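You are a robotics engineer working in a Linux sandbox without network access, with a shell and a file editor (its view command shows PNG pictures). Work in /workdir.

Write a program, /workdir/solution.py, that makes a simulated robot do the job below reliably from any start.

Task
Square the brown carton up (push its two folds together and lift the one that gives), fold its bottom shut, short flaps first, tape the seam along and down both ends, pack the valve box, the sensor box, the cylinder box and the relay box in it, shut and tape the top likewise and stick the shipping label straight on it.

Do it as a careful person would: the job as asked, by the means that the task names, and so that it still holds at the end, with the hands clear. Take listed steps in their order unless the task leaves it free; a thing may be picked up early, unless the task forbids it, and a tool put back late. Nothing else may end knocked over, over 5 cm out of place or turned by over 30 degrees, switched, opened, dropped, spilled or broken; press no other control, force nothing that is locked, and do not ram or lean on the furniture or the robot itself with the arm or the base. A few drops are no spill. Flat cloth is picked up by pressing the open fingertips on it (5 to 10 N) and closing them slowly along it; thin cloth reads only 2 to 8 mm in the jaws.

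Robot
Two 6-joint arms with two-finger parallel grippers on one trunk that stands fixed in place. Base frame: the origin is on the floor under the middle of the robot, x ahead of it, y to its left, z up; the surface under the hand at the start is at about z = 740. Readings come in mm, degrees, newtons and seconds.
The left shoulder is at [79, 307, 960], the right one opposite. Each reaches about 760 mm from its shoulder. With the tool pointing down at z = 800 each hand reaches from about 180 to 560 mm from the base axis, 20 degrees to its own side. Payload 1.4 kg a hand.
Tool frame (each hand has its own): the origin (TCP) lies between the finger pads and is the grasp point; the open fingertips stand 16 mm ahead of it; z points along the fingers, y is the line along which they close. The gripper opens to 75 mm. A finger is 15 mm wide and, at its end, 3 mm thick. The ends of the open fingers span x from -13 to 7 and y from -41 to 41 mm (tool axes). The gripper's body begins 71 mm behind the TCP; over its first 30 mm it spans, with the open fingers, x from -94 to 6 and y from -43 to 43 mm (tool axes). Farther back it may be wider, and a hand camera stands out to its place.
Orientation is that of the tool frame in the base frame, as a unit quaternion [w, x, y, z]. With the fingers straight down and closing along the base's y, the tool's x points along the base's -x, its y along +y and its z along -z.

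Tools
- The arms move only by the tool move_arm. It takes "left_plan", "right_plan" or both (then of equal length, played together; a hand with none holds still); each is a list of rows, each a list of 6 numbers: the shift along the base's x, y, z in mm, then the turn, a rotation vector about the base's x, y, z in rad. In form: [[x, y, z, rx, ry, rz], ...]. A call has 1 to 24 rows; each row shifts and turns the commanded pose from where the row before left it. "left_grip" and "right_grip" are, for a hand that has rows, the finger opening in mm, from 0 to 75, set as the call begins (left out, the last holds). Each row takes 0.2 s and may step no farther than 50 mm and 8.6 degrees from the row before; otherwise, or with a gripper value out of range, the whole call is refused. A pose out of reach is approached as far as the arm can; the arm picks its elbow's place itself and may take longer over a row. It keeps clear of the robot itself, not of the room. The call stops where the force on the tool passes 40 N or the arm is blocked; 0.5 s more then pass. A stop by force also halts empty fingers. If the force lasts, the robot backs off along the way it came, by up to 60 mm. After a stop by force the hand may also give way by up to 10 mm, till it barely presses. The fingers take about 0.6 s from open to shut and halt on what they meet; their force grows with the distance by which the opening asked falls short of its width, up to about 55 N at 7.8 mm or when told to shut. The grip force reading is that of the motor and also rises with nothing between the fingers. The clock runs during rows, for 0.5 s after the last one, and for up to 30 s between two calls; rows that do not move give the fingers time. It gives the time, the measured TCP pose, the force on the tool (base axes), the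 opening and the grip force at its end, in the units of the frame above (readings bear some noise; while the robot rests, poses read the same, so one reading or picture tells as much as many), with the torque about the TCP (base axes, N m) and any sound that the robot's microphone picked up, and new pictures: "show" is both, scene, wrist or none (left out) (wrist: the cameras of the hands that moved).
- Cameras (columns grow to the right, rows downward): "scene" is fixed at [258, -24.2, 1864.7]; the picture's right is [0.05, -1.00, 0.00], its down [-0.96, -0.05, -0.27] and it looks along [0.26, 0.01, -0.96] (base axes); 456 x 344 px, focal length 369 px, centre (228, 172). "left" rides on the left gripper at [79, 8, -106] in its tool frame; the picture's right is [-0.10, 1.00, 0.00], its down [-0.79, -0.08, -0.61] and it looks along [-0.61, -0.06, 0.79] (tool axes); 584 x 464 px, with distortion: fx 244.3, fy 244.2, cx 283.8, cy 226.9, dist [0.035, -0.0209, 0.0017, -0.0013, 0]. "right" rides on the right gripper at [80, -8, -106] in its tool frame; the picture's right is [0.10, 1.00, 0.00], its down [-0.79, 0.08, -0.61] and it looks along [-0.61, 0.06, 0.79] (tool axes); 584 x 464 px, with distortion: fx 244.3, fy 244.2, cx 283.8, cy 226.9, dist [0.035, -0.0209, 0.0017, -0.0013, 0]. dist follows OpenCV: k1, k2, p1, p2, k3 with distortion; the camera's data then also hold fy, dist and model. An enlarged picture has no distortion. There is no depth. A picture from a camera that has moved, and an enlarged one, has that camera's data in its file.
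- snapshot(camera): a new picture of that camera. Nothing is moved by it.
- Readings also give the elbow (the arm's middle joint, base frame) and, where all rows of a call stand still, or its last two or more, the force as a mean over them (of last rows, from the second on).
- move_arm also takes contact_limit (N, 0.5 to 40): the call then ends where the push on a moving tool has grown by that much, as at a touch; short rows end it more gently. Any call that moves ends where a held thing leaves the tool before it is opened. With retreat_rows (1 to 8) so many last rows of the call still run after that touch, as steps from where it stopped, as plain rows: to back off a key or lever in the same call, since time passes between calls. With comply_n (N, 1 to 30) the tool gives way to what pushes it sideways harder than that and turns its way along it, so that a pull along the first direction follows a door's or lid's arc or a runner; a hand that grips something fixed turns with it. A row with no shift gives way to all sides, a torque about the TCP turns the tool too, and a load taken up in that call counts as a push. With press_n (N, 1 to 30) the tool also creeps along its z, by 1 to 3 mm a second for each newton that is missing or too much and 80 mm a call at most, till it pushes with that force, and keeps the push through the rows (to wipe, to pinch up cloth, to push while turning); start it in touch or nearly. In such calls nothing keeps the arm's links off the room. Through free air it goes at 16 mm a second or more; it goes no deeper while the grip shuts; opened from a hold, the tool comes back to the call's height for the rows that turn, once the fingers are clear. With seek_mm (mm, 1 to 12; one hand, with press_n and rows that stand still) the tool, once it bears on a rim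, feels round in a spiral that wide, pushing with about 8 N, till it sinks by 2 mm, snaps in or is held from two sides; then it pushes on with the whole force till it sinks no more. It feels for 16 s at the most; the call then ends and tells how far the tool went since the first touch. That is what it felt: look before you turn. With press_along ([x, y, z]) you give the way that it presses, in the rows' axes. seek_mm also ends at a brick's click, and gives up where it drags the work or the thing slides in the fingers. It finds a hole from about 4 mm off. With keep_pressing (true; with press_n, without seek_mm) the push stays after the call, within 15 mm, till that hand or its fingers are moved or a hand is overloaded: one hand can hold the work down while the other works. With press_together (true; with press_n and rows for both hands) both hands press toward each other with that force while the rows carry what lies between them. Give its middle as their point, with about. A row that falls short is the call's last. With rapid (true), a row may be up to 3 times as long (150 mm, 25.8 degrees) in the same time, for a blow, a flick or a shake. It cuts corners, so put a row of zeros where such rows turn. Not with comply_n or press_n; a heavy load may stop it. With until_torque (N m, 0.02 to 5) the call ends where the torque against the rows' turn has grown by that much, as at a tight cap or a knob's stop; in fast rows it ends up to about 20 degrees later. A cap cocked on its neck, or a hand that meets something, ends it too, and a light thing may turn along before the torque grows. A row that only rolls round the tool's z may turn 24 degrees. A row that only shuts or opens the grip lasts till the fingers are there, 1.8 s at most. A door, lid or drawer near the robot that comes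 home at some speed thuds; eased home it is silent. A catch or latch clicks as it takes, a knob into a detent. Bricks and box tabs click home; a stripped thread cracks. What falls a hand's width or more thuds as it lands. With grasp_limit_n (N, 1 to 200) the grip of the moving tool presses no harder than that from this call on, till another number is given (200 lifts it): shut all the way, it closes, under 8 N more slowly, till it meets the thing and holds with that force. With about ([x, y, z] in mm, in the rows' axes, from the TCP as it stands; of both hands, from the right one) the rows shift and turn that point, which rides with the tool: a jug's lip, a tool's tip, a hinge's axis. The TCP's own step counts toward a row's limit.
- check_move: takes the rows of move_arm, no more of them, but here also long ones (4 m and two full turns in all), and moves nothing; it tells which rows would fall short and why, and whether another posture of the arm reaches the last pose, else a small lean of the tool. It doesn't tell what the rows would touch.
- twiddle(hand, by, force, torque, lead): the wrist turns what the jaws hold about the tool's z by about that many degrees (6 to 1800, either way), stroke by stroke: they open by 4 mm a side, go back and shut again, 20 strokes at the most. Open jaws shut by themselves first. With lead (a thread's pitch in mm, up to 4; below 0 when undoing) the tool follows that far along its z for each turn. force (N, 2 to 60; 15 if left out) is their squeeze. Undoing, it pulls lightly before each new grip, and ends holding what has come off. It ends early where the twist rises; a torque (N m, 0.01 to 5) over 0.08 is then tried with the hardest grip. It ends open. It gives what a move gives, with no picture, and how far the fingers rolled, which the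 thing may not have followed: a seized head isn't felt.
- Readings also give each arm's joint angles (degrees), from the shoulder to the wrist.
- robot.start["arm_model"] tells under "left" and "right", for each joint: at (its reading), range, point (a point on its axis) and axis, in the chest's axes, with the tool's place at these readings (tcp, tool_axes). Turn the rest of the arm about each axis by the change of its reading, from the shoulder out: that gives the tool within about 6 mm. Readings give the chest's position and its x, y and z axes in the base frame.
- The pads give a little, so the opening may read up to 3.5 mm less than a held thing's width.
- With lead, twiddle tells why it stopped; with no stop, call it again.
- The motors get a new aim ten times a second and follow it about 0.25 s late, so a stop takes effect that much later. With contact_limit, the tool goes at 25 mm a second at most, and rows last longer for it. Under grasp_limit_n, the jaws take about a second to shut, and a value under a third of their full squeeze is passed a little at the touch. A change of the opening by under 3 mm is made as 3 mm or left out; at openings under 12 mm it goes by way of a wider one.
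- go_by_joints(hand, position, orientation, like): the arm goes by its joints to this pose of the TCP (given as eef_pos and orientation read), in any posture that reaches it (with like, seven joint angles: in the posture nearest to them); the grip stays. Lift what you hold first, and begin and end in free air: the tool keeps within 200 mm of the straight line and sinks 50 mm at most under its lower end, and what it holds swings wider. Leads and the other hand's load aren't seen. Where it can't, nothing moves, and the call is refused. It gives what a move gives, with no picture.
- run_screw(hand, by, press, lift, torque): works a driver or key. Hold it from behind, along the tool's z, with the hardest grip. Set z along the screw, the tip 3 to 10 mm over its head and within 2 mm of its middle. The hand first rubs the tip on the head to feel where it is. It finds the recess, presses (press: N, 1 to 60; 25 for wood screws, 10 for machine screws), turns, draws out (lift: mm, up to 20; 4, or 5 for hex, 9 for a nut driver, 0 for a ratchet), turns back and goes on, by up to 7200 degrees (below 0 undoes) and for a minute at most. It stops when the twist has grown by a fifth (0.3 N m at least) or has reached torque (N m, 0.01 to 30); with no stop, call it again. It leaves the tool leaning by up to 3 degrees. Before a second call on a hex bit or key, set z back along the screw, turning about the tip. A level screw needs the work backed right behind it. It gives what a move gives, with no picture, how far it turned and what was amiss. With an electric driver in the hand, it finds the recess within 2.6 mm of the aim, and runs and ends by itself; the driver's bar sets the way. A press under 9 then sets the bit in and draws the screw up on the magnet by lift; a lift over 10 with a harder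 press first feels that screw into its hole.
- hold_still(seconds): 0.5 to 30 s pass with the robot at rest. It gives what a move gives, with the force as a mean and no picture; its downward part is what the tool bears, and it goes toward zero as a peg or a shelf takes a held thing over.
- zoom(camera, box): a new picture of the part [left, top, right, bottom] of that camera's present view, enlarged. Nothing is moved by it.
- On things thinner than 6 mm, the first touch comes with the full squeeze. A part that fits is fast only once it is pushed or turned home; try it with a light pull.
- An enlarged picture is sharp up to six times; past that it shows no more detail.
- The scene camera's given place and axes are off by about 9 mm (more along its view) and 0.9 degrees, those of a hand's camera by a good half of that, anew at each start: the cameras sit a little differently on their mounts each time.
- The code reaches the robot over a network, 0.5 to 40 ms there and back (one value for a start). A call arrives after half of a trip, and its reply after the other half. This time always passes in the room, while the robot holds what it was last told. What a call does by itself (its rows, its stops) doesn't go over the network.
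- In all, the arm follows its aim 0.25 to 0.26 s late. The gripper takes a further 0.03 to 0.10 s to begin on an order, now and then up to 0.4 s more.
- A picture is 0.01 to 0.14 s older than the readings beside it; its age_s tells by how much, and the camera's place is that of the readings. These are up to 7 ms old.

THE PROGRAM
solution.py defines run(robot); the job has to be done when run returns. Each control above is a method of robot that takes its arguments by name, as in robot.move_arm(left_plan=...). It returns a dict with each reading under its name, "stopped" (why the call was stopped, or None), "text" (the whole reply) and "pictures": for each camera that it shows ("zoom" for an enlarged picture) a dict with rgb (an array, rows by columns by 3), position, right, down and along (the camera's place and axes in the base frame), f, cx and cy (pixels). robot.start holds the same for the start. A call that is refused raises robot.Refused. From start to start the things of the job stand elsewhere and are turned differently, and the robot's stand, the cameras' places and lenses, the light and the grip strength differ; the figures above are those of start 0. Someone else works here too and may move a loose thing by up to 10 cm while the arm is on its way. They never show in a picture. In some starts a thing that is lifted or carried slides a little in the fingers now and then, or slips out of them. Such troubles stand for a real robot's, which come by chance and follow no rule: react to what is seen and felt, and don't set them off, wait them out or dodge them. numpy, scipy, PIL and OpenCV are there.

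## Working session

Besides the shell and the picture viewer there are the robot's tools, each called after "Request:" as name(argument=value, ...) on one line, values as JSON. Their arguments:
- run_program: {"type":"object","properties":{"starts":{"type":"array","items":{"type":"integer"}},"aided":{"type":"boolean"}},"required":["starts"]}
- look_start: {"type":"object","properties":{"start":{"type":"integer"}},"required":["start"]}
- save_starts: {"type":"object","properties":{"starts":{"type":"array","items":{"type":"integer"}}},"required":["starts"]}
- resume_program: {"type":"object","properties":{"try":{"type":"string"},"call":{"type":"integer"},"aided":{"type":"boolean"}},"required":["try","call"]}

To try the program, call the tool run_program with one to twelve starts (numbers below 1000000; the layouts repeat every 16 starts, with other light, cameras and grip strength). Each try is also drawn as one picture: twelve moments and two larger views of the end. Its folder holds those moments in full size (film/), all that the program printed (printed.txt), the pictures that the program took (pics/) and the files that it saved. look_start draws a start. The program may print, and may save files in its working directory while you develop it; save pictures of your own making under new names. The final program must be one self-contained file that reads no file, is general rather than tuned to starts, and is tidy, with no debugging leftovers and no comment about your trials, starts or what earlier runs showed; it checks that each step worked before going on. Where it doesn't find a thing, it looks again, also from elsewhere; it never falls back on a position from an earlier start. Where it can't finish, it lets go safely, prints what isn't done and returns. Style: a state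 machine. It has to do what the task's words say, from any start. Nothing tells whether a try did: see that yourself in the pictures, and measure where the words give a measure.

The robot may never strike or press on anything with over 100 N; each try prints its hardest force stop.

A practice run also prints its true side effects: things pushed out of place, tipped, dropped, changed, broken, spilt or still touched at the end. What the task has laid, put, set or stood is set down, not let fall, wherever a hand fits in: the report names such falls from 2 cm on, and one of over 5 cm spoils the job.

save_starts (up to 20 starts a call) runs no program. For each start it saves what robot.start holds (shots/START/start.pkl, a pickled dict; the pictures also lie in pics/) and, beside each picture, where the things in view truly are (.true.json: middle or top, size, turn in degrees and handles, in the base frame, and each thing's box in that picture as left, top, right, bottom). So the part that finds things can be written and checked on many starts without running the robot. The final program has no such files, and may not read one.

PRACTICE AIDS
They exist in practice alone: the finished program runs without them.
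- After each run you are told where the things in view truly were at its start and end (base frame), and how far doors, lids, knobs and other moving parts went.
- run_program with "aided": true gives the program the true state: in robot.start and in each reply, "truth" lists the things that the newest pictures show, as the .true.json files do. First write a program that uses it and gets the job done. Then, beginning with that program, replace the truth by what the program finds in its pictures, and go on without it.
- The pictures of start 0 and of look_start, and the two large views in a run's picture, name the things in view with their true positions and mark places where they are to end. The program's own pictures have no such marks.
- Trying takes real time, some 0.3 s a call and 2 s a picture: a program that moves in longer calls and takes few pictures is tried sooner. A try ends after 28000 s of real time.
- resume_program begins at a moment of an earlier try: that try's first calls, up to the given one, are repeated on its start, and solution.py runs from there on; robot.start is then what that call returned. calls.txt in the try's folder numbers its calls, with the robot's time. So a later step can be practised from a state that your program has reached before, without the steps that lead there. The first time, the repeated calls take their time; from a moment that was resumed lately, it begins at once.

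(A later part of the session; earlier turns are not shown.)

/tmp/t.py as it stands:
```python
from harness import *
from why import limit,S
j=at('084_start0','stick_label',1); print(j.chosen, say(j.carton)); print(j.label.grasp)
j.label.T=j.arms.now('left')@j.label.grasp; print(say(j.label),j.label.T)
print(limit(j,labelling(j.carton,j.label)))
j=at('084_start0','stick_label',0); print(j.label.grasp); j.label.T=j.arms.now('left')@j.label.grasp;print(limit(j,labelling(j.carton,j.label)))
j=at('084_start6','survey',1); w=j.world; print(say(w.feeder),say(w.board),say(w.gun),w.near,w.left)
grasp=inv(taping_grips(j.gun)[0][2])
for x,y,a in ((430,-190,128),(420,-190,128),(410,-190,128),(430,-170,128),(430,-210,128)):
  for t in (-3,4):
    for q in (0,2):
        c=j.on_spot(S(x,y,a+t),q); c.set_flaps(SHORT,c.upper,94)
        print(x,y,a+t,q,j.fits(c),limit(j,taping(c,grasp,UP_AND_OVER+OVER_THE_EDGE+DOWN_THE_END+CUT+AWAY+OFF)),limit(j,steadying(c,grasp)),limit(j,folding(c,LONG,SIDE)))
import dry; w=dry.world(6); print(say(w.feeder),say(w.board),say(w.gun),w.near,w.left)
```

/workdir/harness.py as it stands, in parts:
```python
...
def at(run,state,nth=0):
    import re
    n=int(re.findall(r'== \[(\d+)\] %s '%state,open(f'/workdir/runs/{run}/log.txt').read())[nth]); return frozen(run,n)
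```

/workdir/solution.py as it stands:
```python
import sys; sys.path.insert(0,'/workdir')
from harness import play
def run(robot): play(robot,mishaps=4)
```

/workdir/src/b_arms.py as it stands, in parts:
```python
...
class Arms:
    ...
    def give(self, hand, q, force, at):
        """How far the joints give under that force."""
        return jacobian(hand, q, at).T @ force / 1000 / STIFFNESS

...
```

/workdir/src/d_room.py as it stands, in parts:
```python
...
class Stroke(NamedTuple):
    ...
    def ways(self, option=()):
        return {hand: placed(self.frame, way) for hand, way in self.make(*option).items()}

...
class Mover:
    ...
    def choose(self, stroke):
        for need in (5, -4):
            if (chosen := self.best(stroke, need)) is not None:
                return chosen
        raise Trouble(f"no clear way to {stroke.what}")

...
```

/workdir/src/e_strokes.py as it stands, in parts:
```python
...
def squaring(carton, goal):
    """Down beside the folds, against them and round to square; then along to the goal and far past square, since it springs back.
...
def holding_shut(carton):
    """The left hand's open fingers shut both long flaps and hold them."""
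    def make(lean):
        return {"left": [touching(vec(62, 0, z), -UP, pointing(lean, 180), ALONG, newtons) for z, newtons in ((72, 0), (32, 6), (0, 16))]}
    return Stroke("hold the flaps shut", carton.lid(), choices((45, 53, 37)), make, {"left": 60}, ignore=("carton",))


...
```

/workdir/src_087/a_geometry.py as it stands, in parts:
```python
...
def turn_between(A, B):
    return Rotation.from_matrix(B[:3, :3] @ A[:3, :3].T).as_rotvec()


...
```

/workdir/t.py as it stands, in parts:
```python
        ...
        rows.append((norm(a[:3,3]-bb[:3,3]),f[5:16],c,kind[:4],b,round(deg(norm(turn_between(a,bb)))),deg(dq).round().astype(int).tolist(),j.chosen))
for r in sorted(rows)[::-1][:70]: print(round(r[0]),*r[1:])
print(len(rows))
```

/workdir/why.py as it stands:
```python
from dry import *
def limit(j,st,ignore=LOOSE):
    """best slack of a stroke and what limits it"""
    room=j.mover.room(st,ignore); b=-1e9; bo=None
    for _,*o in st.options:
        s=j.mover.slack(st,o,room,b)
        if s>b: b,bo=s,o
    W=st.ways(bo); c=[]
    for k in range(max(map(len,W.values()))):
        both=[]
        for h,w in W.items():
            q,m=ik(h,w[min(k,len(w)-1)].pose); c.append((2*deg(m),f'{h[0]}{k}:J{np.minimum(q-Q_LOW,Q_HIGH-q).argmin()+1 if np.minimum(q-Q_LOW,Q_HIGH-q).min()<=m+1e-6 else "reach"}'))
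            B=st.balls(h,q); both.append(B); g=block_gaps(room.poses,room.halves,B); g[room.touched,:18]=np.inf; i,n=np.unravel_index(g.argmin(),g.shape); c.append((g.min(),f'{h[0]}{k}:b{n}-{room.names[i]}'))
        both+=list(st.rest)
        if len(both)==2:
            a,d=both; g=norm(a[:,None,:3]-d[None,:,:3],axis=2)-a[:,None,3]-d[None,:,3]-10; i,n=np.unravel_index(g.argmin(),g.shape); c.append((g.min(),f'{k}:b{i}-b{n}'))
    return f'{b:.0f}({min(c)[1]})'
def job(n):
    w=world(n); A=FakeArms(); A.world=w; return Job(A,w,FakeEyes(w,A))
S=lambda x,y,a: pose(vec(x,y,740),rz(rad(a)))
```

```bash
cd /workdir && ls runs/088_start4; cat runs/088_start4/solution.py 2>/dev/null| head -50; cut -c1-200 runs/088_start4/log.txt | head -50; sed -i 's/\[::-1\]\[:70\]/[::-1][70:]/' t.py; ./py t.py | awk '{print $1,$2,$4,$5,$6}' | awk '{printf "%s; ", $0} END{print ""}' | sed 's/_start/_/g; s/ \[-*[0-9],//g'
```

```text
calls.txt
film
film.png
log.txt
pics
printed.txt
rec.pkl
solution.py
import sys; sys.path.insert(0,'/workdir')
from harness import *
def run(robot):
    R=Spy(robot); A=Arms(R); h='left'
    def P(n,up=0): return touching(vec(470,450,740+up),-UP,toward(-UP,AHEAD,50),-AHEAD,n)
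    def state(tag):
        log(tag,f't{A.reply["time"]:.1f}','sent-read',(fk(h,A.sent[h])[:3,3]-A.reading(h)[:3,3]).round(1),deg(A.sent[h]-A.angles(h)).round(1),'lead',deg(A.lead[h]).round(1))
    def sync(up=60):
        T=P(0,up).pose; q=ik(h,T)[0]; x,y,z,w=Rotation.from_matrix(T[:3,:3]).as_quat()
        A.reply=R.go_by_joints(hand=h,position=T[:3,3].tolist(),orientation=[w,x,y,z],like=A.reply[h+'_joint angles']); A.sent[h]=q; A.goal[h]=Push(T); state('sync')
    A.move({h:P(0,60)},grip={h:0}); state('free')
    for k,(n,rows,hold) in enumerate([(16,3,0),(16,4,0),(16,6,0),(16,3,1),(16,3,3),(6,1,8),(8,2,8),(10,2,8),(12,2,8),(14,3,8),(20,4,0)]):
        A.move({h:P(0,30)})
        try:
            A.play({h:[P(0,15),P(0)]+[P(n*t) for t in fractions(rows)]+[P(n)]*hold}); state(f'ok {n} {rows} {hold}'); A.move({h:[P(0),P(0,60)]}); state('up')
        except Trouble as e:
            state(f'BLOCKED {n} {rows} {hold}'); A.move({h:P(0,40)}); state('est'); sync(); A.move({h:P(0,90)}); A.move({h:P(0,60)}); state('down')
free t2.4 sent-read [-3.4 -2.3 -5.9] [-0.1  0.6  0.9 -1.2 -0.3  0.8] lead [-0.2  0.8  0.6 -0.6 -0.4  0.4]
ok 16 3 0 t4.7 sent-read [-81.2 -32.9 -61.7] [-0.   5.   3.  11.5  2.5  0.3] lead [-0.2  0.8 -0.  -0.6 -0.4  0.4]
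up t6.4 sent-read [2.3 1.6 7. ] [-0.1 -0.9  0.  -0.3 -0.2  0.2] lead [-0.2 -0.8 -0.6  0.6 -0.4  0.4]
   [6] !move_arm: stopped in row 4 (left hand): the force on the tool passed its limit at 40 N (the readings are from after the stop); the commanded pose is now the measured one
BLOCKED 16 4 0 t8.4 sent-read [0. 0. 0.] [-0.  0.  0.  0.  0. -0.] lead [0. 0. 0. 0. 0. 0.]
est t9.4 sent-read [ 3.6 -0.   8.4] [ 0.3 -1.1 -0.4  0.8  0.1 -0. ] lead [ 0.2 -0.8 -0.6  0.6  0.4 -0.4]
sync t10.2 sent-read [1.5 0.4 5.9] [-0.  -0.9 -0.5  1.2 -0.3  0.2] lead [ 0.2 -0.8 -0.6  0.6  0.4 -0.4]
down t11.7 sent-read [-2.5 -0.9 -6.5] [-0.   0.9  0.3 -0.5 -0.1 -0.1] lead [ 0.2  0.8  0.6 -0.6  0.4 -0.4]
ok 16 6 0 t14.6 sent-read [-80.2 -31.5 -62.2] [ 0.1  5.3  2.6 11.6  2.8 -0.2] lead [ 0.2  0.8 -0.  -0.6  0.4 -0.4]
up t16.3 sent-read [2.8 0.2 5.7] [ 0.3 -0.7 -0.3  0.2  0.2 -0. ] lead [ 0.2 -0.8 -0.6  0.6  0.4 -0.4]
ok 16 3 1 t18.8 sent-read [-80.  -30.6 -61.9] [ 0.1  5.3  2.5 11.7  3.  -0.1] lead [ 0.2  0.8 -0.  -0.6  0.4 -0.4]
up t20.6 sent-read [3.8 1.7 6.5] [ 0.2 -0.6 -0.5  0.   0.3  0.1] lead [ 0.2 -0.8 -0.6  0.6  0.4 -0.4]
ok 16 3 3 t23.5 sent-read [-80.2 -31.1 -62.2] [ 0.2  5.2  2.5 11.7  3.1 -0. ] lead [ 0.2  0.8 -0.  -0.6  0.4 -0.4]
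up t25.2 sent-read [2.9 1.7 6.1] [ 0.1 -0.7 -0.5  0.4  0.3 -0. ] lead [ 0.2 -0.8 -0.6  0.6  0.4 -0.4]
   [21] !move_arm: stopped in row 4 (left hand): the force on the tool passed its limit at 40 N (the readings are from after the stop); the commanded pose is now the measured one
BLOCKED 6 1 8 t27.2 sent-read [0. 0. 0.] [ 0.1  0.   0.  -0.1  0.   0.1] lead [0. 0. 0. 0. 0. 0.]
est t28.1 sent-read [ 4.7 -0.5  8.3] [ 0.1 -0.9 -0.4  0.4 -0.6  0.3] lead [ 0.2 -0.8 -0.6  0.6 -0.4  0.4]
sync t28.9 sent-read [2.1 1.2 5.7] [-0.1 -0.8 -0.5  0.9 -0.3 -0. ] lead [ 0.2 -0.8 -0.6  0.6 -0.4  0.4]
down t30.4 sent-read [-2.8 -2.6 -7.5] [ 0.1  1.   0.4 -0.7 -0.3  0.2] lead [ 0.2  0.8  0.6 -0.6 -0.4  0.4]
ok 8 2 8 t34.1 sent-read [-35.5 -15.2 -35.2] [0.1 3.  1.1 5.3 1.1 0.1] lead [ 0.2  0.8 -0.  -0.6 -0.4  0.4]
up t35.5 sent-read [ 2.6 -0.2  6.7] [ 0.1 -0.8 -0.4  0.6 -0.2  0.2] lead [ 0.2 -0.8 -0.6  0.6 -0.4  0.4]
ok 10 2 8 t39.2 sent-read [-47.7 -19.7 -43. ] [0.2 3.4 1.7 6.9 1.7 0.1] lead [ 0.2  0.8 -0.  -0.6 -0.4  0.4]
up t40.5 sent-read [3.9 0.3 6.8] [ 0.2 -0.7 -0.5  0.2 -0.1  0.1] lead [ 0.2 -0.8 -0.6  0.6 -0.4  0.4]
ok 12 2 8 t44.2 sent-read [-56.3 -23.3 -49.8] [ 0.2  4.1  1.7  8.5  2.1 -0. ] lead [ 0.2  0.8 -0.  -0.6 -0.4  0.4]
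up t45.8 sent-read [3.7 0.3 6.2] [ 0.2 -0.6 -0.8  0.9 -0.   0.1] lead [ 0.2 -0.8 -0.6  0.6 -0.4  0.4]
ok 14 3 8 t49.7 sent-read [-67.6 -27.5 -55.7] [ 0.2  4.6  2.1 10.   2.4  0.1] lead [ 0.2  0.8 -0.  -0.6 -0.4  0.4]
up t51.2 sent-read [3.3 0.1 6.5] [ 0.3 -0.7 -0.3  0.   0.2  0.2] lead [ 0.2 -0.8 -0.6  0.6 -0.4  0.4]
ok 20 4 0 t53.7 sent-read [-102.4  -42.9  -71.9] [ 0.4  6.3  3.4 14.7  3.6  0.2] lead [ 0.2  0.8 -0.  -0.6 -0.4  0.4]
up t55.5 sent-read [3.5 0.4 6.2] [ 0.3 -0.7 -0.2 -0.1  0.2  0.3] lead [ 0.2 -0.8 -0.6  0.6 -0.4  0.4]
130 090_27 hold 24; 130 087_15 hold 12 24; 130 087_2/ hold 24; 129 087_15 hold 24; 129 087_8/ hold 24; 129 085_6/ hold 24; 129 085_6/ hold 4 24; 129 087_9/ hold 24; 129 085_6/ hold 24; 129 086_15 hold 24; 129 087_10 tape 23; 129 086_6/ hold 24; 129 090_18 hold 24; 129 085_15 hold 4 24; 129 085_15 hold 4 24; 129 085_15 hold 4 24; 129 085_15 hold 24; 128 087_5/ hold 24; 128 090_17 hold 24; 128 090_21 hold 24; 128 087_3/ tape 24; 128 086_14 hold 24; 127 085_14 hold 24; 127 087_10 hold 24; 127 090_31 hold 24; 127 090_19 hold 24; 127 087_0/ hold 24; 127 090_16 hold 24; 127 090_16 hold 24; 126 090_27 hold 24; 126 090_18 tape 22; 126 087_3/ hold 24; 126 090_18 tape 5 22; 126 087_10 tape 22; 125 087_0/ tape 23; 125 090_20 tape 22; 125 087_0/ tape 23; 123 090_23 tape 22; 122 090_20 tape 22; 122 090_31 tape 22; 122 090_23 tape 22; 122 090_27 tape 22; 121 090_24 tape 22; 120 090_17 tape 22; 120 090_21 tape 21; 120 090_23 tape 21; 118 090_19 tape 20; 118 090_18 tape 21; 117 090_21 tape 21; 117 090_18 tape 20; 117 090_19 tape 21; 117 090_17 tape 21; 115 090_31 tape 21; 114 090_16 tape 21; 110 090_27 tape 20; 110 090_16 tape 20; 104 090_16 tape 20; 102 085_7/ tape 19; 101 086_12 tape 18; 100 085_4/ tape 18; 99 085_7/ tape 18; 99 086_13 tape 17; 99 085_7/ tape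 18; 98 086_12 tape 18; 97 086_6/ tape 17; 97 086_7/ tape 18; 97 086_13 tape 18; 96 085_13 tape 18; 95 086_14 tape 17; 95 085_6/ tape 17; 95 086_15 tape 18; 95 085_6/ tape 17; 95 086_6/ tape 17; 94 086_14 tape 18; 93 085_14 tape 17; 145    ; 
```

```bash
cd /workdir && W=220 ./ctx 090_start27 6 1; cat > t1.py <<'EOF'
from harness import *
def show(A,h,g):
    q=ik(h,g.pose)[0]; dq=A.give(h,q,g.force,g.at); a,bb=fk(h,q),fk(h,q+dq)
    return f'{h[0]} {norm(g.force):.0f}N {norm(a[:3,3]-bb[:3,3]):.0f}mm {(bb[:3,3]-a[:3,3]).round()} {deg(norm(turn_between(a,bb))):.0f}deg {deg(dq).round()}'
j=at('090_start27','square'); s=squaring(j.carton,j.open_spot); o=j.mover.choose(s); w=s.ways(o); print(o)
for k in range(2,8): print(*[show(j.arms,h,w[h][k]) for h in SIDE])
j=at('090_start20','tape',2); g=holding_shut(j.carton).ways([45])['left'][-1]; R=j.carton.lid()[:3,:3]
for lean in (45,37):
  g=holding_shut(j.carton).ways([lean])['left'][-1]
  for f in ((0,0,-16),(-3,0,-16),(-4.5,0,-15.5),(-4,0,-14)): print(lean,f,show(j.arms,'left',g._replace(force=R@vec(*f))))
EOF
./py t1.py; for r in 087_start0 087_start9; do W=220 ./ctx $r 4 0; done; grep -h "blocked" runs/0[6-9]*/log.txt | grep '^!!' | cut -d: -f1,2 | sed 's/row [0-9]*//' | sort | uniq -c
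```

```text
 [26] look lr cpu0.7 carton (377,-265,746) y82 roll90 sq2 err [4.4 -3.5 0.1] [0 0.3 -0.1] 386/388;
 [27] feel_for_folds t56 L lag[4 -2 2] F[0 0 -4] g0.0 R lag[2 -2 1] F[0 0 -5] g0.0 | (373,-262,746) y82 roll90 sq2 
 [28] feel_for_folds t57 R lag[4 -3 4] F[0 0 1] g0.0 
 [29] feel_for_folds t59 L lag[2 2 -1] F[0 -4 -6] g0.0 R lag[3 -3 2] F[1 4 0] g0.0 | (376,-246,747) y81 roll90 sq2 
 [31] square t67 L lag[0 -20 13] F[0 -8 -4] g0.0 R lag[-56 89 -20] F[-2 19 -5] g0.0 | (418,-204,826) y94 roll90 sq2 
 [32] square t71 L lag[-1 -4 2] F[0 -1 -1] g0.0 R lag[-3 -2 0] F[-1 0 1] g0.0 | (376,-227,746) y81 roll90 sq2 
!! square: the carton did not give
 [33] back_off t72 L lag[-1 0 0] F[0 -1 -1] g0.0 R lag[-2 0 -1] F[0 0 -1] g0.0 
[28, 26, 4, 22]
l 6N 22mm [-17.  -2. -13.] 3deg [ 1.  1.  0.  1. -1.  0.] r 4N 23mm [-5. 23. -3.] 5deg [ 1.  0.  1.  2. -4.  1.]
l 24N 119mm [-41. -94.  60.] 23deg [  6.  -0.  -3. -12. -15.   5.] r 23N 129mm [-37. 124.   5.] 31deg [  5.   1.   3.  14. -22.   7.]
l 28N 150mm [ -53. -114.   82.] 29deg [  8.  -1.  -3. -16. -18.   6.] r 28N 155mm [-47. 147.  12.] 37deg [  6.   2.   4.  17. -27.   8.]
l 26N 137mm [ -48. -106.   73.] 27deg [  7.  -0.  -3. -14. -17.   6.] r 26N 144mm [-44. 137.   8.] 35deg [  6.   2.   3.  15. -25.   7.]
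l 19N 88mm [-32. -72.  39.] 17deg [  5.   0.  -2.  -9. -11.   4.] r 18N 102mm [-29.  97.  -2.] 24deg [  4.   1.   2.  11. -17.   5.]
l 12N 46mm [-22. -38.  11.] 9deg [ 3.  1. -1. -4. -6.  2.] r 11N 62mm [-17.  59.  -6.] 15deg [  2.   1.   1.   6. -10.   3.]
45 (0, 0, -16) l 16N 134mm [-60.  75. -93.] 24deg [ 0.  6.  4. 14.  1.  0.]
45 (-3, 0, -16) l 16N 114mm [-48.  58. -85.] 19deg [ 0.  6.  4. 10.  1.  0.]
45 (-4.5, 0, -15.5) l 16N 99mm [-40.  48. -77.] 16deg [0. 5. 3. 8. 0. 0.]
45 (-4, 0, -14) l 15N 90mm [-36.  43. -71.] 15deg [0. 5. 3. 7. 0. 0.]
37 (0, 0, -16) l 16N 118mm [-52.  66. -83.] 21deg [ 0.  6.  4. 11.  1. -0.]
37 (-3, 0, -16) l 16N 98mm [-39.  48. -75.] 16deg [ 0.  6.  3.  7.  0. -0.]
37 (-4.5, 0, -15.5) l 16N 84mm [-32.  37. -69.] 13deg [ 0.  5.  3.  5.  0. -0.]
37 (-4, 0, -14) l 15N 77mm [-29.  33. -63.] 12deg [ 0.  5.  3.  4.  0. -0.]
 [144] push t217 L lag[-19 -13 3] F[-5 -1 -8] g0.0 R lag[9 4 7] F[1 1 2] g0.0 N12.6 got73 lever36 | (427,-155,866) y125 roll-180 sq90 lb100 rb99 fb6 bb64 ft3
 [145] push t218 L lag[-23 -15 1] F[-5 -1 -9] g0.0 R lag[10 5 7] F[1 1 1] g0.0 N13.8 got75 lever32 | (427,-155,866) y125 roll-180 sq90 lb100 rb99 fb6 bb65 ft3
 [146] !move_arm: stopped in row 1 (left hand): the arm was blocked (hand on something outside); the commanded pose is now the measured one
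 [146] push t219 L lag[0 0 0] F[0 0 0] g0.0 R lag[0 0 0] F[0 0 0] g0.0 N14.0 got37 lever32 | (428,-154,866) y124 roll-180 sq89 lb100 rb99 fb3 bb35
!! fold_long_flaps: the arm was stopped (stopped in row 1 (left hand): the arm was blocked (hand on something outside); the commanded pose is now the measured one)
 [147] push t215 L lag[8 -7 14] F[-2 -1 -8] g0.0 R lag[8 7 6] F[2 2 0] g0.0 N13.4 got82 lever57 | (429,-166,866) y130 roll-180 sq88 lb99 rb97 fb5 bb84
 [148] push t216 L lag[6 0 6] F[0 0 -9] g0.0 R lag[7 7 6] F[1 2 0] g0.0 N12.9 got90 lever61 | (430,-165,866) y130 roll180 sq88 lb99 rb97 fb5 bb91
 [149] !move_arm: stopped in row 1 (left hand): the arm was blocked (hand on something outside); the commanded pose is now the measured one
 [149] push t217 L lag[0 0 0] F[0 0 0] g0.0 R lag[0 0 0] F[0 0 0] g0.0 N13.3 got75 lever64 | (431,-165,866) y130 roll180 sq88 lb99 rb97 fb3 bb80 bt2
!! fold_long_flaps: the arm was stopped (stopped in row 1 (left hand): the arm was blocked (hand on something outside); the commanded pose is now the measured one)
      2 !! check_tape: the arm was stopped (stopped in  (right hand)
      2 !! fold_long_flaps: the arm was stopped (stopped in  (left hand)
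     34 !! tape: the arm was stopped (stopped in  (left hand)
```

```bash
cd /workdir && ./lg 090_start16 170 203 | cut -c1-210; ./py t.py | grep -h "090.*tape" | cut -c1-100
```

```text
 [170] take t247 R lag[1 -1 5] F[0 0 0] g21.8 roller goal[-554 88 -105] true[-557 89 -115] 
== [170] tape t247 wall247 pics34
 [171] approach t250 L lag[-1 1 -1] F[0 0 0] g0.0 | (434,-155,866) y129 roll180 sq87 lb99 rb97 fb47 bb48
 [172] approach t252 L lag[-2 1 -2] F[0 0 0] g59.6 
 [175] look l cpu0.6 carton (438,-154,867) y128 roll-180 sq87 lb98 rb93 fb45 bb47 err [4 1.1 0.7] [-0.1 0.2 -0.3] 435/455;
 [176] hold_flaps_shut t254 L lag[5 -4 12] F[0 1 -4] g60.0 | (434,-155,866) y129 roll-180 sq87 lb99 rb97 fb65 bb68
 [177] hold_flaps_shut t256 L lag[10 -9 9] F[2 -2 -17] g29.6 | (434,-154,866) y128 roll-180 sq87 lb98 rb97 fb90 bb90
 [180] tape t266 R lag[0 -1 -1] F[0 0 0] g21.6 roller goal[-151 0 -58] true[-151 0 -60] 
 reconsider tape gun 0.64 same 
 [184] look lr cpu7.5 carton (438,-151,867) y128 roll180 sq88 lb98 rb93 fb89 bb89 err [3.8 2.6 0.7] [0 -0.4 -0.3] 400/404; tape gun (566,-324,996) y103 err [5 1.2 1.6] [0.5 -0.6 0.1] 113/166;
 [185] tape t275 R lag[1 -1 0] F[0 0 0] g21.6 roller goal[-151 0 -58] true[-149 3 -59] | (434,-154,866) y128 roll180 sq87 lb98 rb97 fb90 bb90
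 [186] !move_arm: heard: rip, rip
 [186] tape t280 R lag[7 -1 1] F[1 1 -9] g21.8 roller goal[-93 0 13] true[-89 6 12] 
 [187] !move_arm: heard: rip
 [187] tape t281 R lag[-4 11 1] F[0 1 -8] g21.8 roller goal[-70 0 13] true[-81 5 12] 
 [188] !move_arm: heard: rip
 [188] tape t283 R lag[-4 10 1] F[0 1 -7] g21.8 roller goal[-34 -2 13] true[-46 1 12] | (434,-153,866) y128 roll180 sq87 lb98 rb97 fb90 bb90
 [189] !move_arm: heard: rip
 [189] tape t284 R lag[-3 9 0] F[0 1 -8] g21.8 roller goal[-8 -2 13] true[-19 2 12] 
 [190] tape t286 L lag[-1 1 2] F[0 1 1] g29.8 | (434,-154,866) y128 roll180 sq87 lb98 rb97 fb90 bb90
 [191] tape t288 L lag[-1 3 1] F[0 1 -3] g29.8 
 [192] !move_arm: heard: rip, rip
 [192] tape t292 R lag[1 2 3] F[-1 0 -6] g21.8 roller goal[25 0 13] true[22 6 13] 
 reconsider tape gun 0.64 same 
 [195] look r cpu5.1 carton (438,-153,867) y128 roll-180 sq88 lb98 rb93 fb89 bb89 err [4.3 1.2 0.9] [0.1 0.2 -0.4] 313/323; tape gun (375,-63,1055) y-41 err [9.6 5.2 2.6] [3.3 -3.2 10.3] 59/88;
 [196] approach t301 L lag[-5 3 0] F[-1 1 0] g29.8 
 refuted tape gun 25/64 feeder 46/86
 search feeder 0.30 None
 [199] look l cpu0.9 carton (438,-153,867) y128 roll-180 sq87 lb98 rb93 fb89 bb89 err [4.2 1.1 0.7] [-0.2 -0.1 0] 340/438;
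 [200] tape t305 L lag[1 1 1] F[-2 3 -16] g29.0 | (432,-155,866) y128 roll180 sq87 lb98 rb97 fb90 bb90
 [201] tape t306 R lag[-2 -4 0] F[-1 0 -7] g21.8 roller goal[32 0 13] true[36 27 15] 
 [202] !move_arm: right hand out of reach, approached as far as the arm can: row 3 (row 3: the arm would meet the other arm; short by 5.0 mm and 0.0 degrees)
 [202] tape t307 R lag[0 0 0] F[1 1 -5] g21.8 roller goal[51 5 12] true[53 35 15] 
!! tape: the arm was stopped (out of reach)
 [203] back_off t308 L lag[-2 1 -8] F[-1 0 -2] g29.8 R lag[0 1 -2] F[1 1 0] g21.8 roller goal[51 5 12] true[55 34 13] 
126 090_start18 563 tape  22 [0, 6, 4, 10, 12, -2] [40, 62, 140, 25]
126 090_start18 503 tape 5 22 [0, 6, 4, 10, 12, -2] [40, 62, 140, 25]
125 090_start20 520 tape  22 [0, 6, 4, 9, 13, -2] [55, 50, 140, 25]
123 090_start23 307 tape  22 [0, 6, 4, 10, 12, -2] [40, 62, 130, 25]
122 090_start20 201 tape  22 [0, 6, 4, 9, 13, -2] [40, 62, 130, 25]
122 090_start31 536 tape  22 [0, 6, 4, 9, 13, -2] [40, 62, 140, 25]
122 090_start23 248 tape  22 [0, 6, 4, 9, 13, -2] [40, 62, 130, 25]
122 090_start27 509 tape  22 [0, 6, 4, 9, 13, -2] [40, 50, 140, 25]
121 090_start24 258 tape  22 [0, 6, 4, 9, 12, -2] [40, 62, 130, 25]
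120 090_start17 512 tape  22 [0, 6, 4, 9, 13, -2] [55, 62, 140, 25]
120 090_start21 501 tape  21 [0, 6, 4, 6, 15, -2] [40, 62, 130, 25]
120 090_start23 189 tape  21 [0, 6, 4, 8, 14, -2] [40, 62, 130, 25]
118 090_start19 531 tape  20 [0, 6, 4, 6, 15, -2] [40, 62, 130, 25]
118 090_start18 175 tape  21 [0, 6, 4, 8, 13, -2] [40, 62, 130, 25]
117 090_start21 175 tape  21 [0, 6, 4, 8, 14, -2] [40, 62, 130, 25]
117 090_start18 639 tape  20 [0, 6, 4, 6, 15, -2] [55, 62, 130, 25]
117 090_start19 201 tape  21 [0, 6, 4, 9, 13, -2] [40, 62, 130, 25]
117 090_start17 186 tape  21 [0, 6, 4, 8, 14, -2] [40, 62, 130, 25]
115 090_start31 186 tape  21 [0, 6, 4, 7, 14, -2] [40, 62, 130, 25]
114 090_start16 262 tape  21 [0, 6, 4, 7, 14, -2] [40, 62, 130, 25]
110 090_start27 197 tape  20 [0, 6, 4, 6, 15, -2] [55, 62, 130, 25]
110 090_start16 589 tape  20 [0, 6, 3, 4, 16, -2] [70, 62, 130, 25]
104 090_start16 200 tape  20 [0, 5, 4, 6, 15, -2] [85, 62, 130, 25]
```

```bash
cd /workdir && sed -n '/^class Eyes/,$p' src/f_eyes.py | head -330; cat replay.py
```

```text
class Eyes:
    """Fits the things' outlines to the pictures; a Kalman filter also learns how the cameras sit and how the joints misread."""

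    def __init__(self, robot, arms, world):
        self.robot, self.arms, self.world, self.greys = robot, arms, world, {}
        first = {camera: View(camera, picture, arms, self.greys) for camera, picture in robot.start["pictures"].items()}
        self.mount = {camera: inv(arms.now(camera)) @ view.T if camera in SIDE else view.T for camera, view in first.items()}
        self.overview, self.unused = first["scene"], [first[hand] for hand in SIDE]
        self.latest, self.agreement = {}, {}
        sizes = {**dict.fromkeys(first, 6), "left arm": 9, "right arm": 9, **{t.name: 6 + len(t.angles) for t in world.things}}
        self.slot = {name: slice(end - size, end) for (name, size), end in zip(sizes.items(), np.cumsum(list(sizes.values())))}
        self.cov = np.eye(sum(sizes.values()))
        self.doubt("scene", np.diag(vec(7, 7, 14, *rad([0.7] * 3)) ** 2))
        for hand in SIDE:
            self.doubt(hand, np.diag(vec(3.5, 3.5, 6, *rad([0.45] * 3)) ** 2))
            A = np.diag(vec(*rad([0.6, 0.6, 0.6, 2.5, 2.5, 2.5]), 3, 3, 3))
            A[6:, :6] = -jacobian(hand, rad([0, 25, 90, 65, 90, 0]), ZERO) @ A[:6, :6]  # joints are off by degrees, yet the TCP only by millimetres
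            self.doubt(hand + " arm", A @ A.T)

    def doubt(self, name, cov):
        slot = self.slot[name]
        self.cov[slot], self.cov[:, slot] = 0, 0
        self.cov[slot, slot] = cov

    def loosen(self, thing):
        """Allows for the thing having slid on the table or in the fingers."""
        if thing.hand:
            R, spread = thing.grasp[:3, :3], vec(4, 0.7, 4, *rad([thing.flop, 4, 1]))
        else:
            thing.T = thing.at_rest()
            R, spread = thing.T[:3, :3], vec(15, 15, 0.8, *rad([0.5, 0.5, 8]))
        A = block_diag(R.T * spread[:3], R.T * spread[3:], np.diag(thing.play()))
        self.doubt(thing.name, A @ A.T)

    # ---- taking pictures

    def scene_view(self, things):
        """The whole scene, or the part round these things enlarged."""
        if not things:
            self.overview = View("scene", self.robot.snapshot(camera="scene")["pictures"]["scene"], self.arms, self.greys)
            return self.overview
        size = vec(*self.overview.light.shape[::-1])
        pixels, depths = self.overview.project(np.array([thing.p for thing in things]))
        half = size * min(((np.ptp(pixels, axis=0) + 500 * self.overview.f / depths.mean()) / size).max(), 1) / 2
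        middle = np.clip((pixels.min(0) + pixels.max(0)) / 2, half, size - half)
        reply = self.robot.zoom(camera="scene", box=[round(x) for x in (*(middle - half), *(middle + half))])
        return View("scene", reply["pictures"]["zoom"], self.arms, self.greys)

    def hand_view(self, hand):
        return View(hand, self.robot.snapshot(camera=hand)["pictures"][hand], self.arms, self.greys)

    def tool(self, view):
        return fk(view.camera, view.joints[view.camera][0] + self.arms.offset[view.camera]) if view.camera in SIDE else pose()

    def place(self, views):
        """Puts the cameras and the held things where they are now believed to be."""
        for view in views:
            view.T = self.tool(view) @ self.mount[view.camera]
        for thing in self.world.things:
            if thing.hand:
                thing.T = self.arms.now(thing.hand) @ thing.grasp

    # ---- fitting

    def twists(self, view, name, T, hand):
        """How a body moves with each number of the filter's state."""
        twists = np.zeros((6, len(self.cov)))
        twists[:, self.slot[name]][:, :6] = own_twists(T)
        if hand in SIDE:
            twists[:, self.slot[hand + " arm"]] = np.hstack([joint_twists(hand, view.joints[hand][0] + self.arms.offset[hand]), np.eye(6, 3)])
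        return twists

    def slopes(self, view, rim, twists, thing=None):
        """How many pixels each point of a rim moves out with each number of the filter's state."""
        slopes = np.hstack([rim.out, np.cross(rim.point, rim.out)]) @ (twists - self.twists(view, view.camera, view.T, view.camera))
        if thing and len(thing.angles):
            before = np.array([inv(thing.T @ part.pose) for part in thing.parts()])
            for k, change in enumerate(0.001 * np.eye(len(thing.angles))):
                twin = thing.bent(change)
                moves = (twin.T @ np.array([part.pose for part in twin.parts()]) @ before - np.eye(4))[rim.part, :3] / 0.001
                slopes[:, self.slot[thing.name].start + 6 + k] = np.einsum("ni,nij,nj->n", rim.out, moves, np.insert(rim.point, 3, 1, axis=1))
        return slopes * rim.scale[:, None]

    def measure(self, view, tips, things, reach):
        """Slopes, misses and noise (pixels) of each thing's outline and of the fingertips."""
        for thing, rim in view.outlines(things, view.hidden(self.arms.offset)).items():
            if len(rim.part) > 3:
                slopes = self.slopes(view, rim, self.twists(view, thing.name, thing.T, thing.hand), thing)
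                noise = np.hypot(0.8, 0.8 * rim.scale)
                likely = 3 * np.sqrt(((slopes @ self.cov) * slopes).sum(1))
                yield thing, slopes, view.misses(rim, 3 * noise + np.minimum(likely, reach)), noise
        for tip, pixel in tips:
            point = apply(self.tool(view), tip)
            rim = view.rim(None, None, np.array([point] * 2), np.cross(point - view.T[:3, 3], view.T[:3, :2].T))
            twists = self.twists(view, view.camera, np.zeros((4, 4)), view.camera)
            yield None, self.slopes(view, rim, twists), ((pixel - rim.pixel) * rim.normal).sum(1), np.full(2, 1.5)

    def shift(self, step):
        for camera, mount in self.mount.items():
            self.mount[camera] = nudged(mount, step[self.slot[camera]])
        for hand in SIDE:
            self.arms.offset[hand] = self.arms.offset[hand] + step[self.slot[hand + " arm"]][:6]
            BASE[hand] = BASE[hand] + step[self.slot[hand + " arm"]][6:]
        for thing in self.world.known():
            own = step[self.slot[thing.name]]
            if thing.hand:
                thing.grasp = nudged(thing.grasp, own[:6])
            thing.become(thing.at(nudged(thing.T, own[:6])).bent(own[6:]))

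    def fit(self, views, things, keep=True):
        """Gives the things whose outlines disagree with the pictures; the fit is kept only if there are none."""
        prior, moved = np.linalg.inv(self.cov), np.zeros(len(self.cov))
        self.place(views)
        tips = [view.find_fingertips(self.tool(view)) if view.camera in SIDE else [] for view in views]
        for reach in (28, 20, 14, 9, 5, 3, 1, 0):
            weights, pull, seen, agreed = prior.copy(), -prior @ moved, Counter(), Counter()
            for view, found in zip(views, tips):
                for thing, slopes, misses, noise in self.measure(view, found, things, reach):
                    good, misses = np.isfinite(misses), np.nan_to_num(misses)
                    weight = good * min(1, 12 / max(good.sum(), 1)) / ((noise + reach / 4) ** 2 + misses ** 2 / 2)
                    weights += slopes.T * weight @ slopes
                    pull += slopes.T * weight @ misses
                    seen[thing] += len(good)
                    agreed[thing] += good.sum()
            step = np.linalg.solve(weights, pull)
            moved += step
            self.shift(step)
            self.place(views)
        self.tally = {thing.name: (agreed[thing], seen[thing]) for thing in things if seen[thing]}
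        self.agreement = {thing: (agreed[thing] + 3) / (seen[thing] + 4) for thing in things}
        refuted = [thing for thing in things if agreed[thing] < 0.6 * seen[thing] - 5]
        if refuted or not keep:
            self.shift(-moved)
            self.place(views)
        else:
            self.cov = np.linalg.inv(weights)
        return refuted

    # ---- searching

    def search(self, thing, views, reach):
        """Tries the thing at every place within reach and every turn; takes the best if it is good enough."""
        start = thing.at(thing.at_rest())
        grid = np.array([[x, y, start.p[2]] for x in np.arange(*thing.range_x, thing.grain) for y in np.arange(-850, 450, thing.grain)])
        grid = grid[(norm(grid - start.p, axis=1) < reach) & self.world.before_board(grid)]
        others = Room(self.world.blocks(), ignore=(thing.name, "table"))
        grid = grid[thing.dropped | (block_gaps(others.poses, others.halves, np.insert(grid, 3, 0, axis=1)).min(0) > 0)]
        tries = (found for view in views for found in view.matches(start, grid, view.hidden(self.arms.offset)))
        score, twin = max(tries, key=lambda found: found[0], default=(0, None))
        self.score = score
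        if score > 0.34:
            thing.become(twin)
        return score > 0.34

    def perched(self, thing):
        """The fallen thing on the table, on a box and on the feeder, each looking the same to the scene camera."""
        ray = self.overview.T[:3, 3] - thing.p
        for perch in (0, 32, 2 * Feeder.height):
            twin = thing.at(shifted(thing.T, (perch - thing.perch) * ray / ray[2]))
            twin.perch = perch
            yield twin

    def can_lie(self, thing):
        room = Room(self.world.blocks(), ignore=(thing.name, "carton"))
        return room.gap(vec(*thing.p, 8)[None]) > 0 > room.gap(vec(*(thing.p - (thing.height + 8) * UP), 4)[None])

    def reconsider(self, thing, views, reach):
        """Takes the guess at the thing's shape and place, or at how it sits in the fingers, that agrees best with the pictures."""
        def merit(cost, guess):
            thing.become(guess.at(guess.T))
            self.loosen(thing)
            self.fit(views, self.world.known(), keep=False)
            return self.agreement[thing] - cost
        believed = thing.at(thing.T)
        guesses = [(-0.03, believed), *(believed.slipped() if thing.hand else believed.shapes())]
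        if not thing.hand and self.search(thing, views, reach):
            guesses.append((0.03, thing.at(thing.T)))
        best = max(guesses, key=lambda guess: merit(*guess))[1]
        if thing.dropped and not thing.hand:
            best = max(self.perched(best), key=lambda guess: merit(0.05 * (guess.perch != best.perch) - 0.3 * self.can_lie(guess), guess))
        thing.become(best)
        self.loosen(thing)

    def look(self, things, hands=(), everywhere=False):
        """Looks with the scene camera and these hands' cameras; gives those of the things that it does not find."""
        if hands:
            self.arms.wait()
        self.place([self.overview])
        views = [self.scene_view(() if everywhere else things), *map(self.hand_view, hands)]
        self.place(views)
        self.latest = {view.camera: view for view in views}
        for hand in SIDE:
            slot = self.slot[hand + " arm"]
            self.cov[slot, slot] += np.diag(vec(*rad([0.1, 0.1, 0.1, 0.3, 0.3, 0.3]), 0.3, 0.3, 0.3) ** 2)
        missing = [thing for thing in things if thing.T is None and not self.search(thing, views, np.inf)]
        found, searched, reach = [thing for thing in things if thing not in missing], set(), np.inf if everywhere else 160
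        for thing in found:
            self.loosen(thing)
        self.fit(views, self.world.known(), keep=False)
        for thing in [thing for thing in found if self.agreement[thing] < 0.82 or thing.dropped and not thing.hand]:
            self.reconsider(thing, views, reach)
        while refuted := self.fit(views + self.unused, [thing for thing in self.world.known() if thing not in missing]):
            for thing in refuted:
                if thing.hand or thing in searched or not self.search(thing, views, reach):
                    missing.append(thing)
                searched.add(thing)
                self.loosen(thing)
        self.unused = []
        return [thing for thing in things if thing in missing]

    def find_table(self):
        """Finds the bright rim at the table's near and left edges, and the board at its back."""
        view, world = self.overview, self.world

        def edge(lines, inward):
            outside, *inside = (sample(view.light, view.project(lines + d * inward)[0], outside=np.nan) for d in (-6, 5, 20, 35))
            return lines[np.nan_to_num(np.clip(np.min(inside, axis=0) - outside, 0, 0.5)).mean(1).argmax(), 0]
        world.near = edge(np.array([[[x, y, TABLE] for y in range(-650, 190, 10)] for x in range(160, 420, 3)]), AHEAD)[0]
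        world.left = edge(np.array([[[world.near + x, y, TABLE] for x in range(20, 400, 10)] for y in range(170, 450, 3)]), -LEFTWARD)[1]
        world.board.T = None
        return self.search(world.board, [view], np.inf)

    def share(self, camera, colour, points):
        """How much of that colour these points (in the frame of the carton's lid) show in the camera's last picture."""
        view = self.latest[camera]
        shown = np.where(view.hidden(self.arms.offset), np.nan, np.minimum(view.maps[COLOURS.index(colour)], 1))
        values = sample(shown, view.project(apply(self.world.carton.lid(), points))[0], order=0, outside=np.nan)
        return np.nansum(values, axis=-1) / np.maximum(np.isfinite(values).sum(-1), values.shape[-1] / 2)

    def find_packed(self, box):
        """Finds a packed box's top in the right hand's last picture, near where it was put; tells whether it is there."""
        def cover(alongs, acrosses):
            tops = apply(box.stowed, np.array([vec(*xy, 1) for xy in itertools.product(alongs, acrosses)]) * box.half)
            return self.share("right", box.colour.replace("white", "pale"), shifts[:, None] + tops)
        shifts = np.array([[a, b, 0] for a in range(-40, 41, 2) for b in range(-44, 45, 2)])
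        inside = cover(np.linspace(-0.97, 0.97, 16), np.linspace(-0.9, 0.9, 6))
        best = (inside - cover((-1.12, -1.04, 1.04, 1.12), (-0.5, 0.5)) / 3 - norm(shifts, axis=1) / 1000).argmax()
        if inside[best] > 0.4:
            box.stowed = shifted(box.stowed, shifts[best])
        self.score = inside[best]
        return inside[best] > 0.4

    def bare(self, camera, points):
        """How many of these points on the tape's way show in the camera's last picture, and are no redder than the card beside them."""
        view = self.latest[camera]
        redness = np.where(view.hidden(self.arms.offset), np.nan, np.log((view.rgb[..., 0] + 0.01) / (view.rgb[..., 1] + 0.01)))

        def mean(acrosses):
            pixels = view.project(apply(self.world.carton.lid(), np.array(points)[:, None] + np.outer(acrosses, NEAR)))[0]
            return np.ma.masked_invalid(sample(redness, pixels, outside=np.nan)).mean(1)
        redder = mean([*range(-17, -6, 2), *range(7, 18, 2)]) - mean([*range(-42, -31, 2), *range(32, 43, 2)])
        self.score = redder
        return (redder < 0.04).filled(False).sum()

    def tape_on_seam(self):
        return self.bare("scene", [(along, 0, 0) for along in range(-100, 101, 20)]) < 2

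    def tape_on_end(self, hand):
        return not self.bare(hand, [(SIDE[hand] * END, 0, -down) for down in (13, 30, 48)])
"""replays a recorded look offline: j,views,d = setup(run,call)"""
import sys; sys.path[:0]=['/workdir/src','/workdir']
from harness import *
class Fake:
    class Refused(Exception): pass
    def __init__(s,pics): s.pics=pics; s.job=None
    def nxt(s):
        d=s.pics.pop(0); p=dict(d['pic']); p['rgb']=cv2.imdecode(np.frombuffer(p['rgb'],np.uint8),1); return {'pictures':{d['key']:p}}
    def snapshot(s,camera): return s.nxt()
    def zoom(s,camera,box): return s.nxt()
    def hold_still(s,seconds): return s.after or s.job.arms.reply
def setup(run,call):
    """call: the number on the look's log line"""
    rs=list(records(f'/workdir/runs/{run}/rec.pkl'))
    e=[i for i,(k,n,d) in enumerate(rs) if k=='seen' and n==call][0]; b=max(i for i in range(e) if rs[i][0]=='look')
    R=Fake([d for k,n,d in rs[b:e] if k=='pic']); d=rs[b][2]; j=thaw(d['job'],R); R.job=j; j.eyes.unused=[]; R.after=rs[e][2].get('reply'); R.truth=rs[e][2]['truth']
    things=[t for n in d['things'] for t in j.world.things if t.name==n]
    return j,things,d
def relook(run,call):
    j,things,d=setup(run,call); out=j.eyes.look(things,d['hands'],*d['a'],**d['k']); T=j.arms.robot.truth
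    print(run,call,*[f'{t.name} {say(t)}'+(' MISSING' if t in out else '')+(f' err {wrong(t,true_thing(T,t))}' if T and t.T is not None else '')+' %d/%d;'%j.eyes.tally.get(t.name,(0,0)) for t in things]); return j
```

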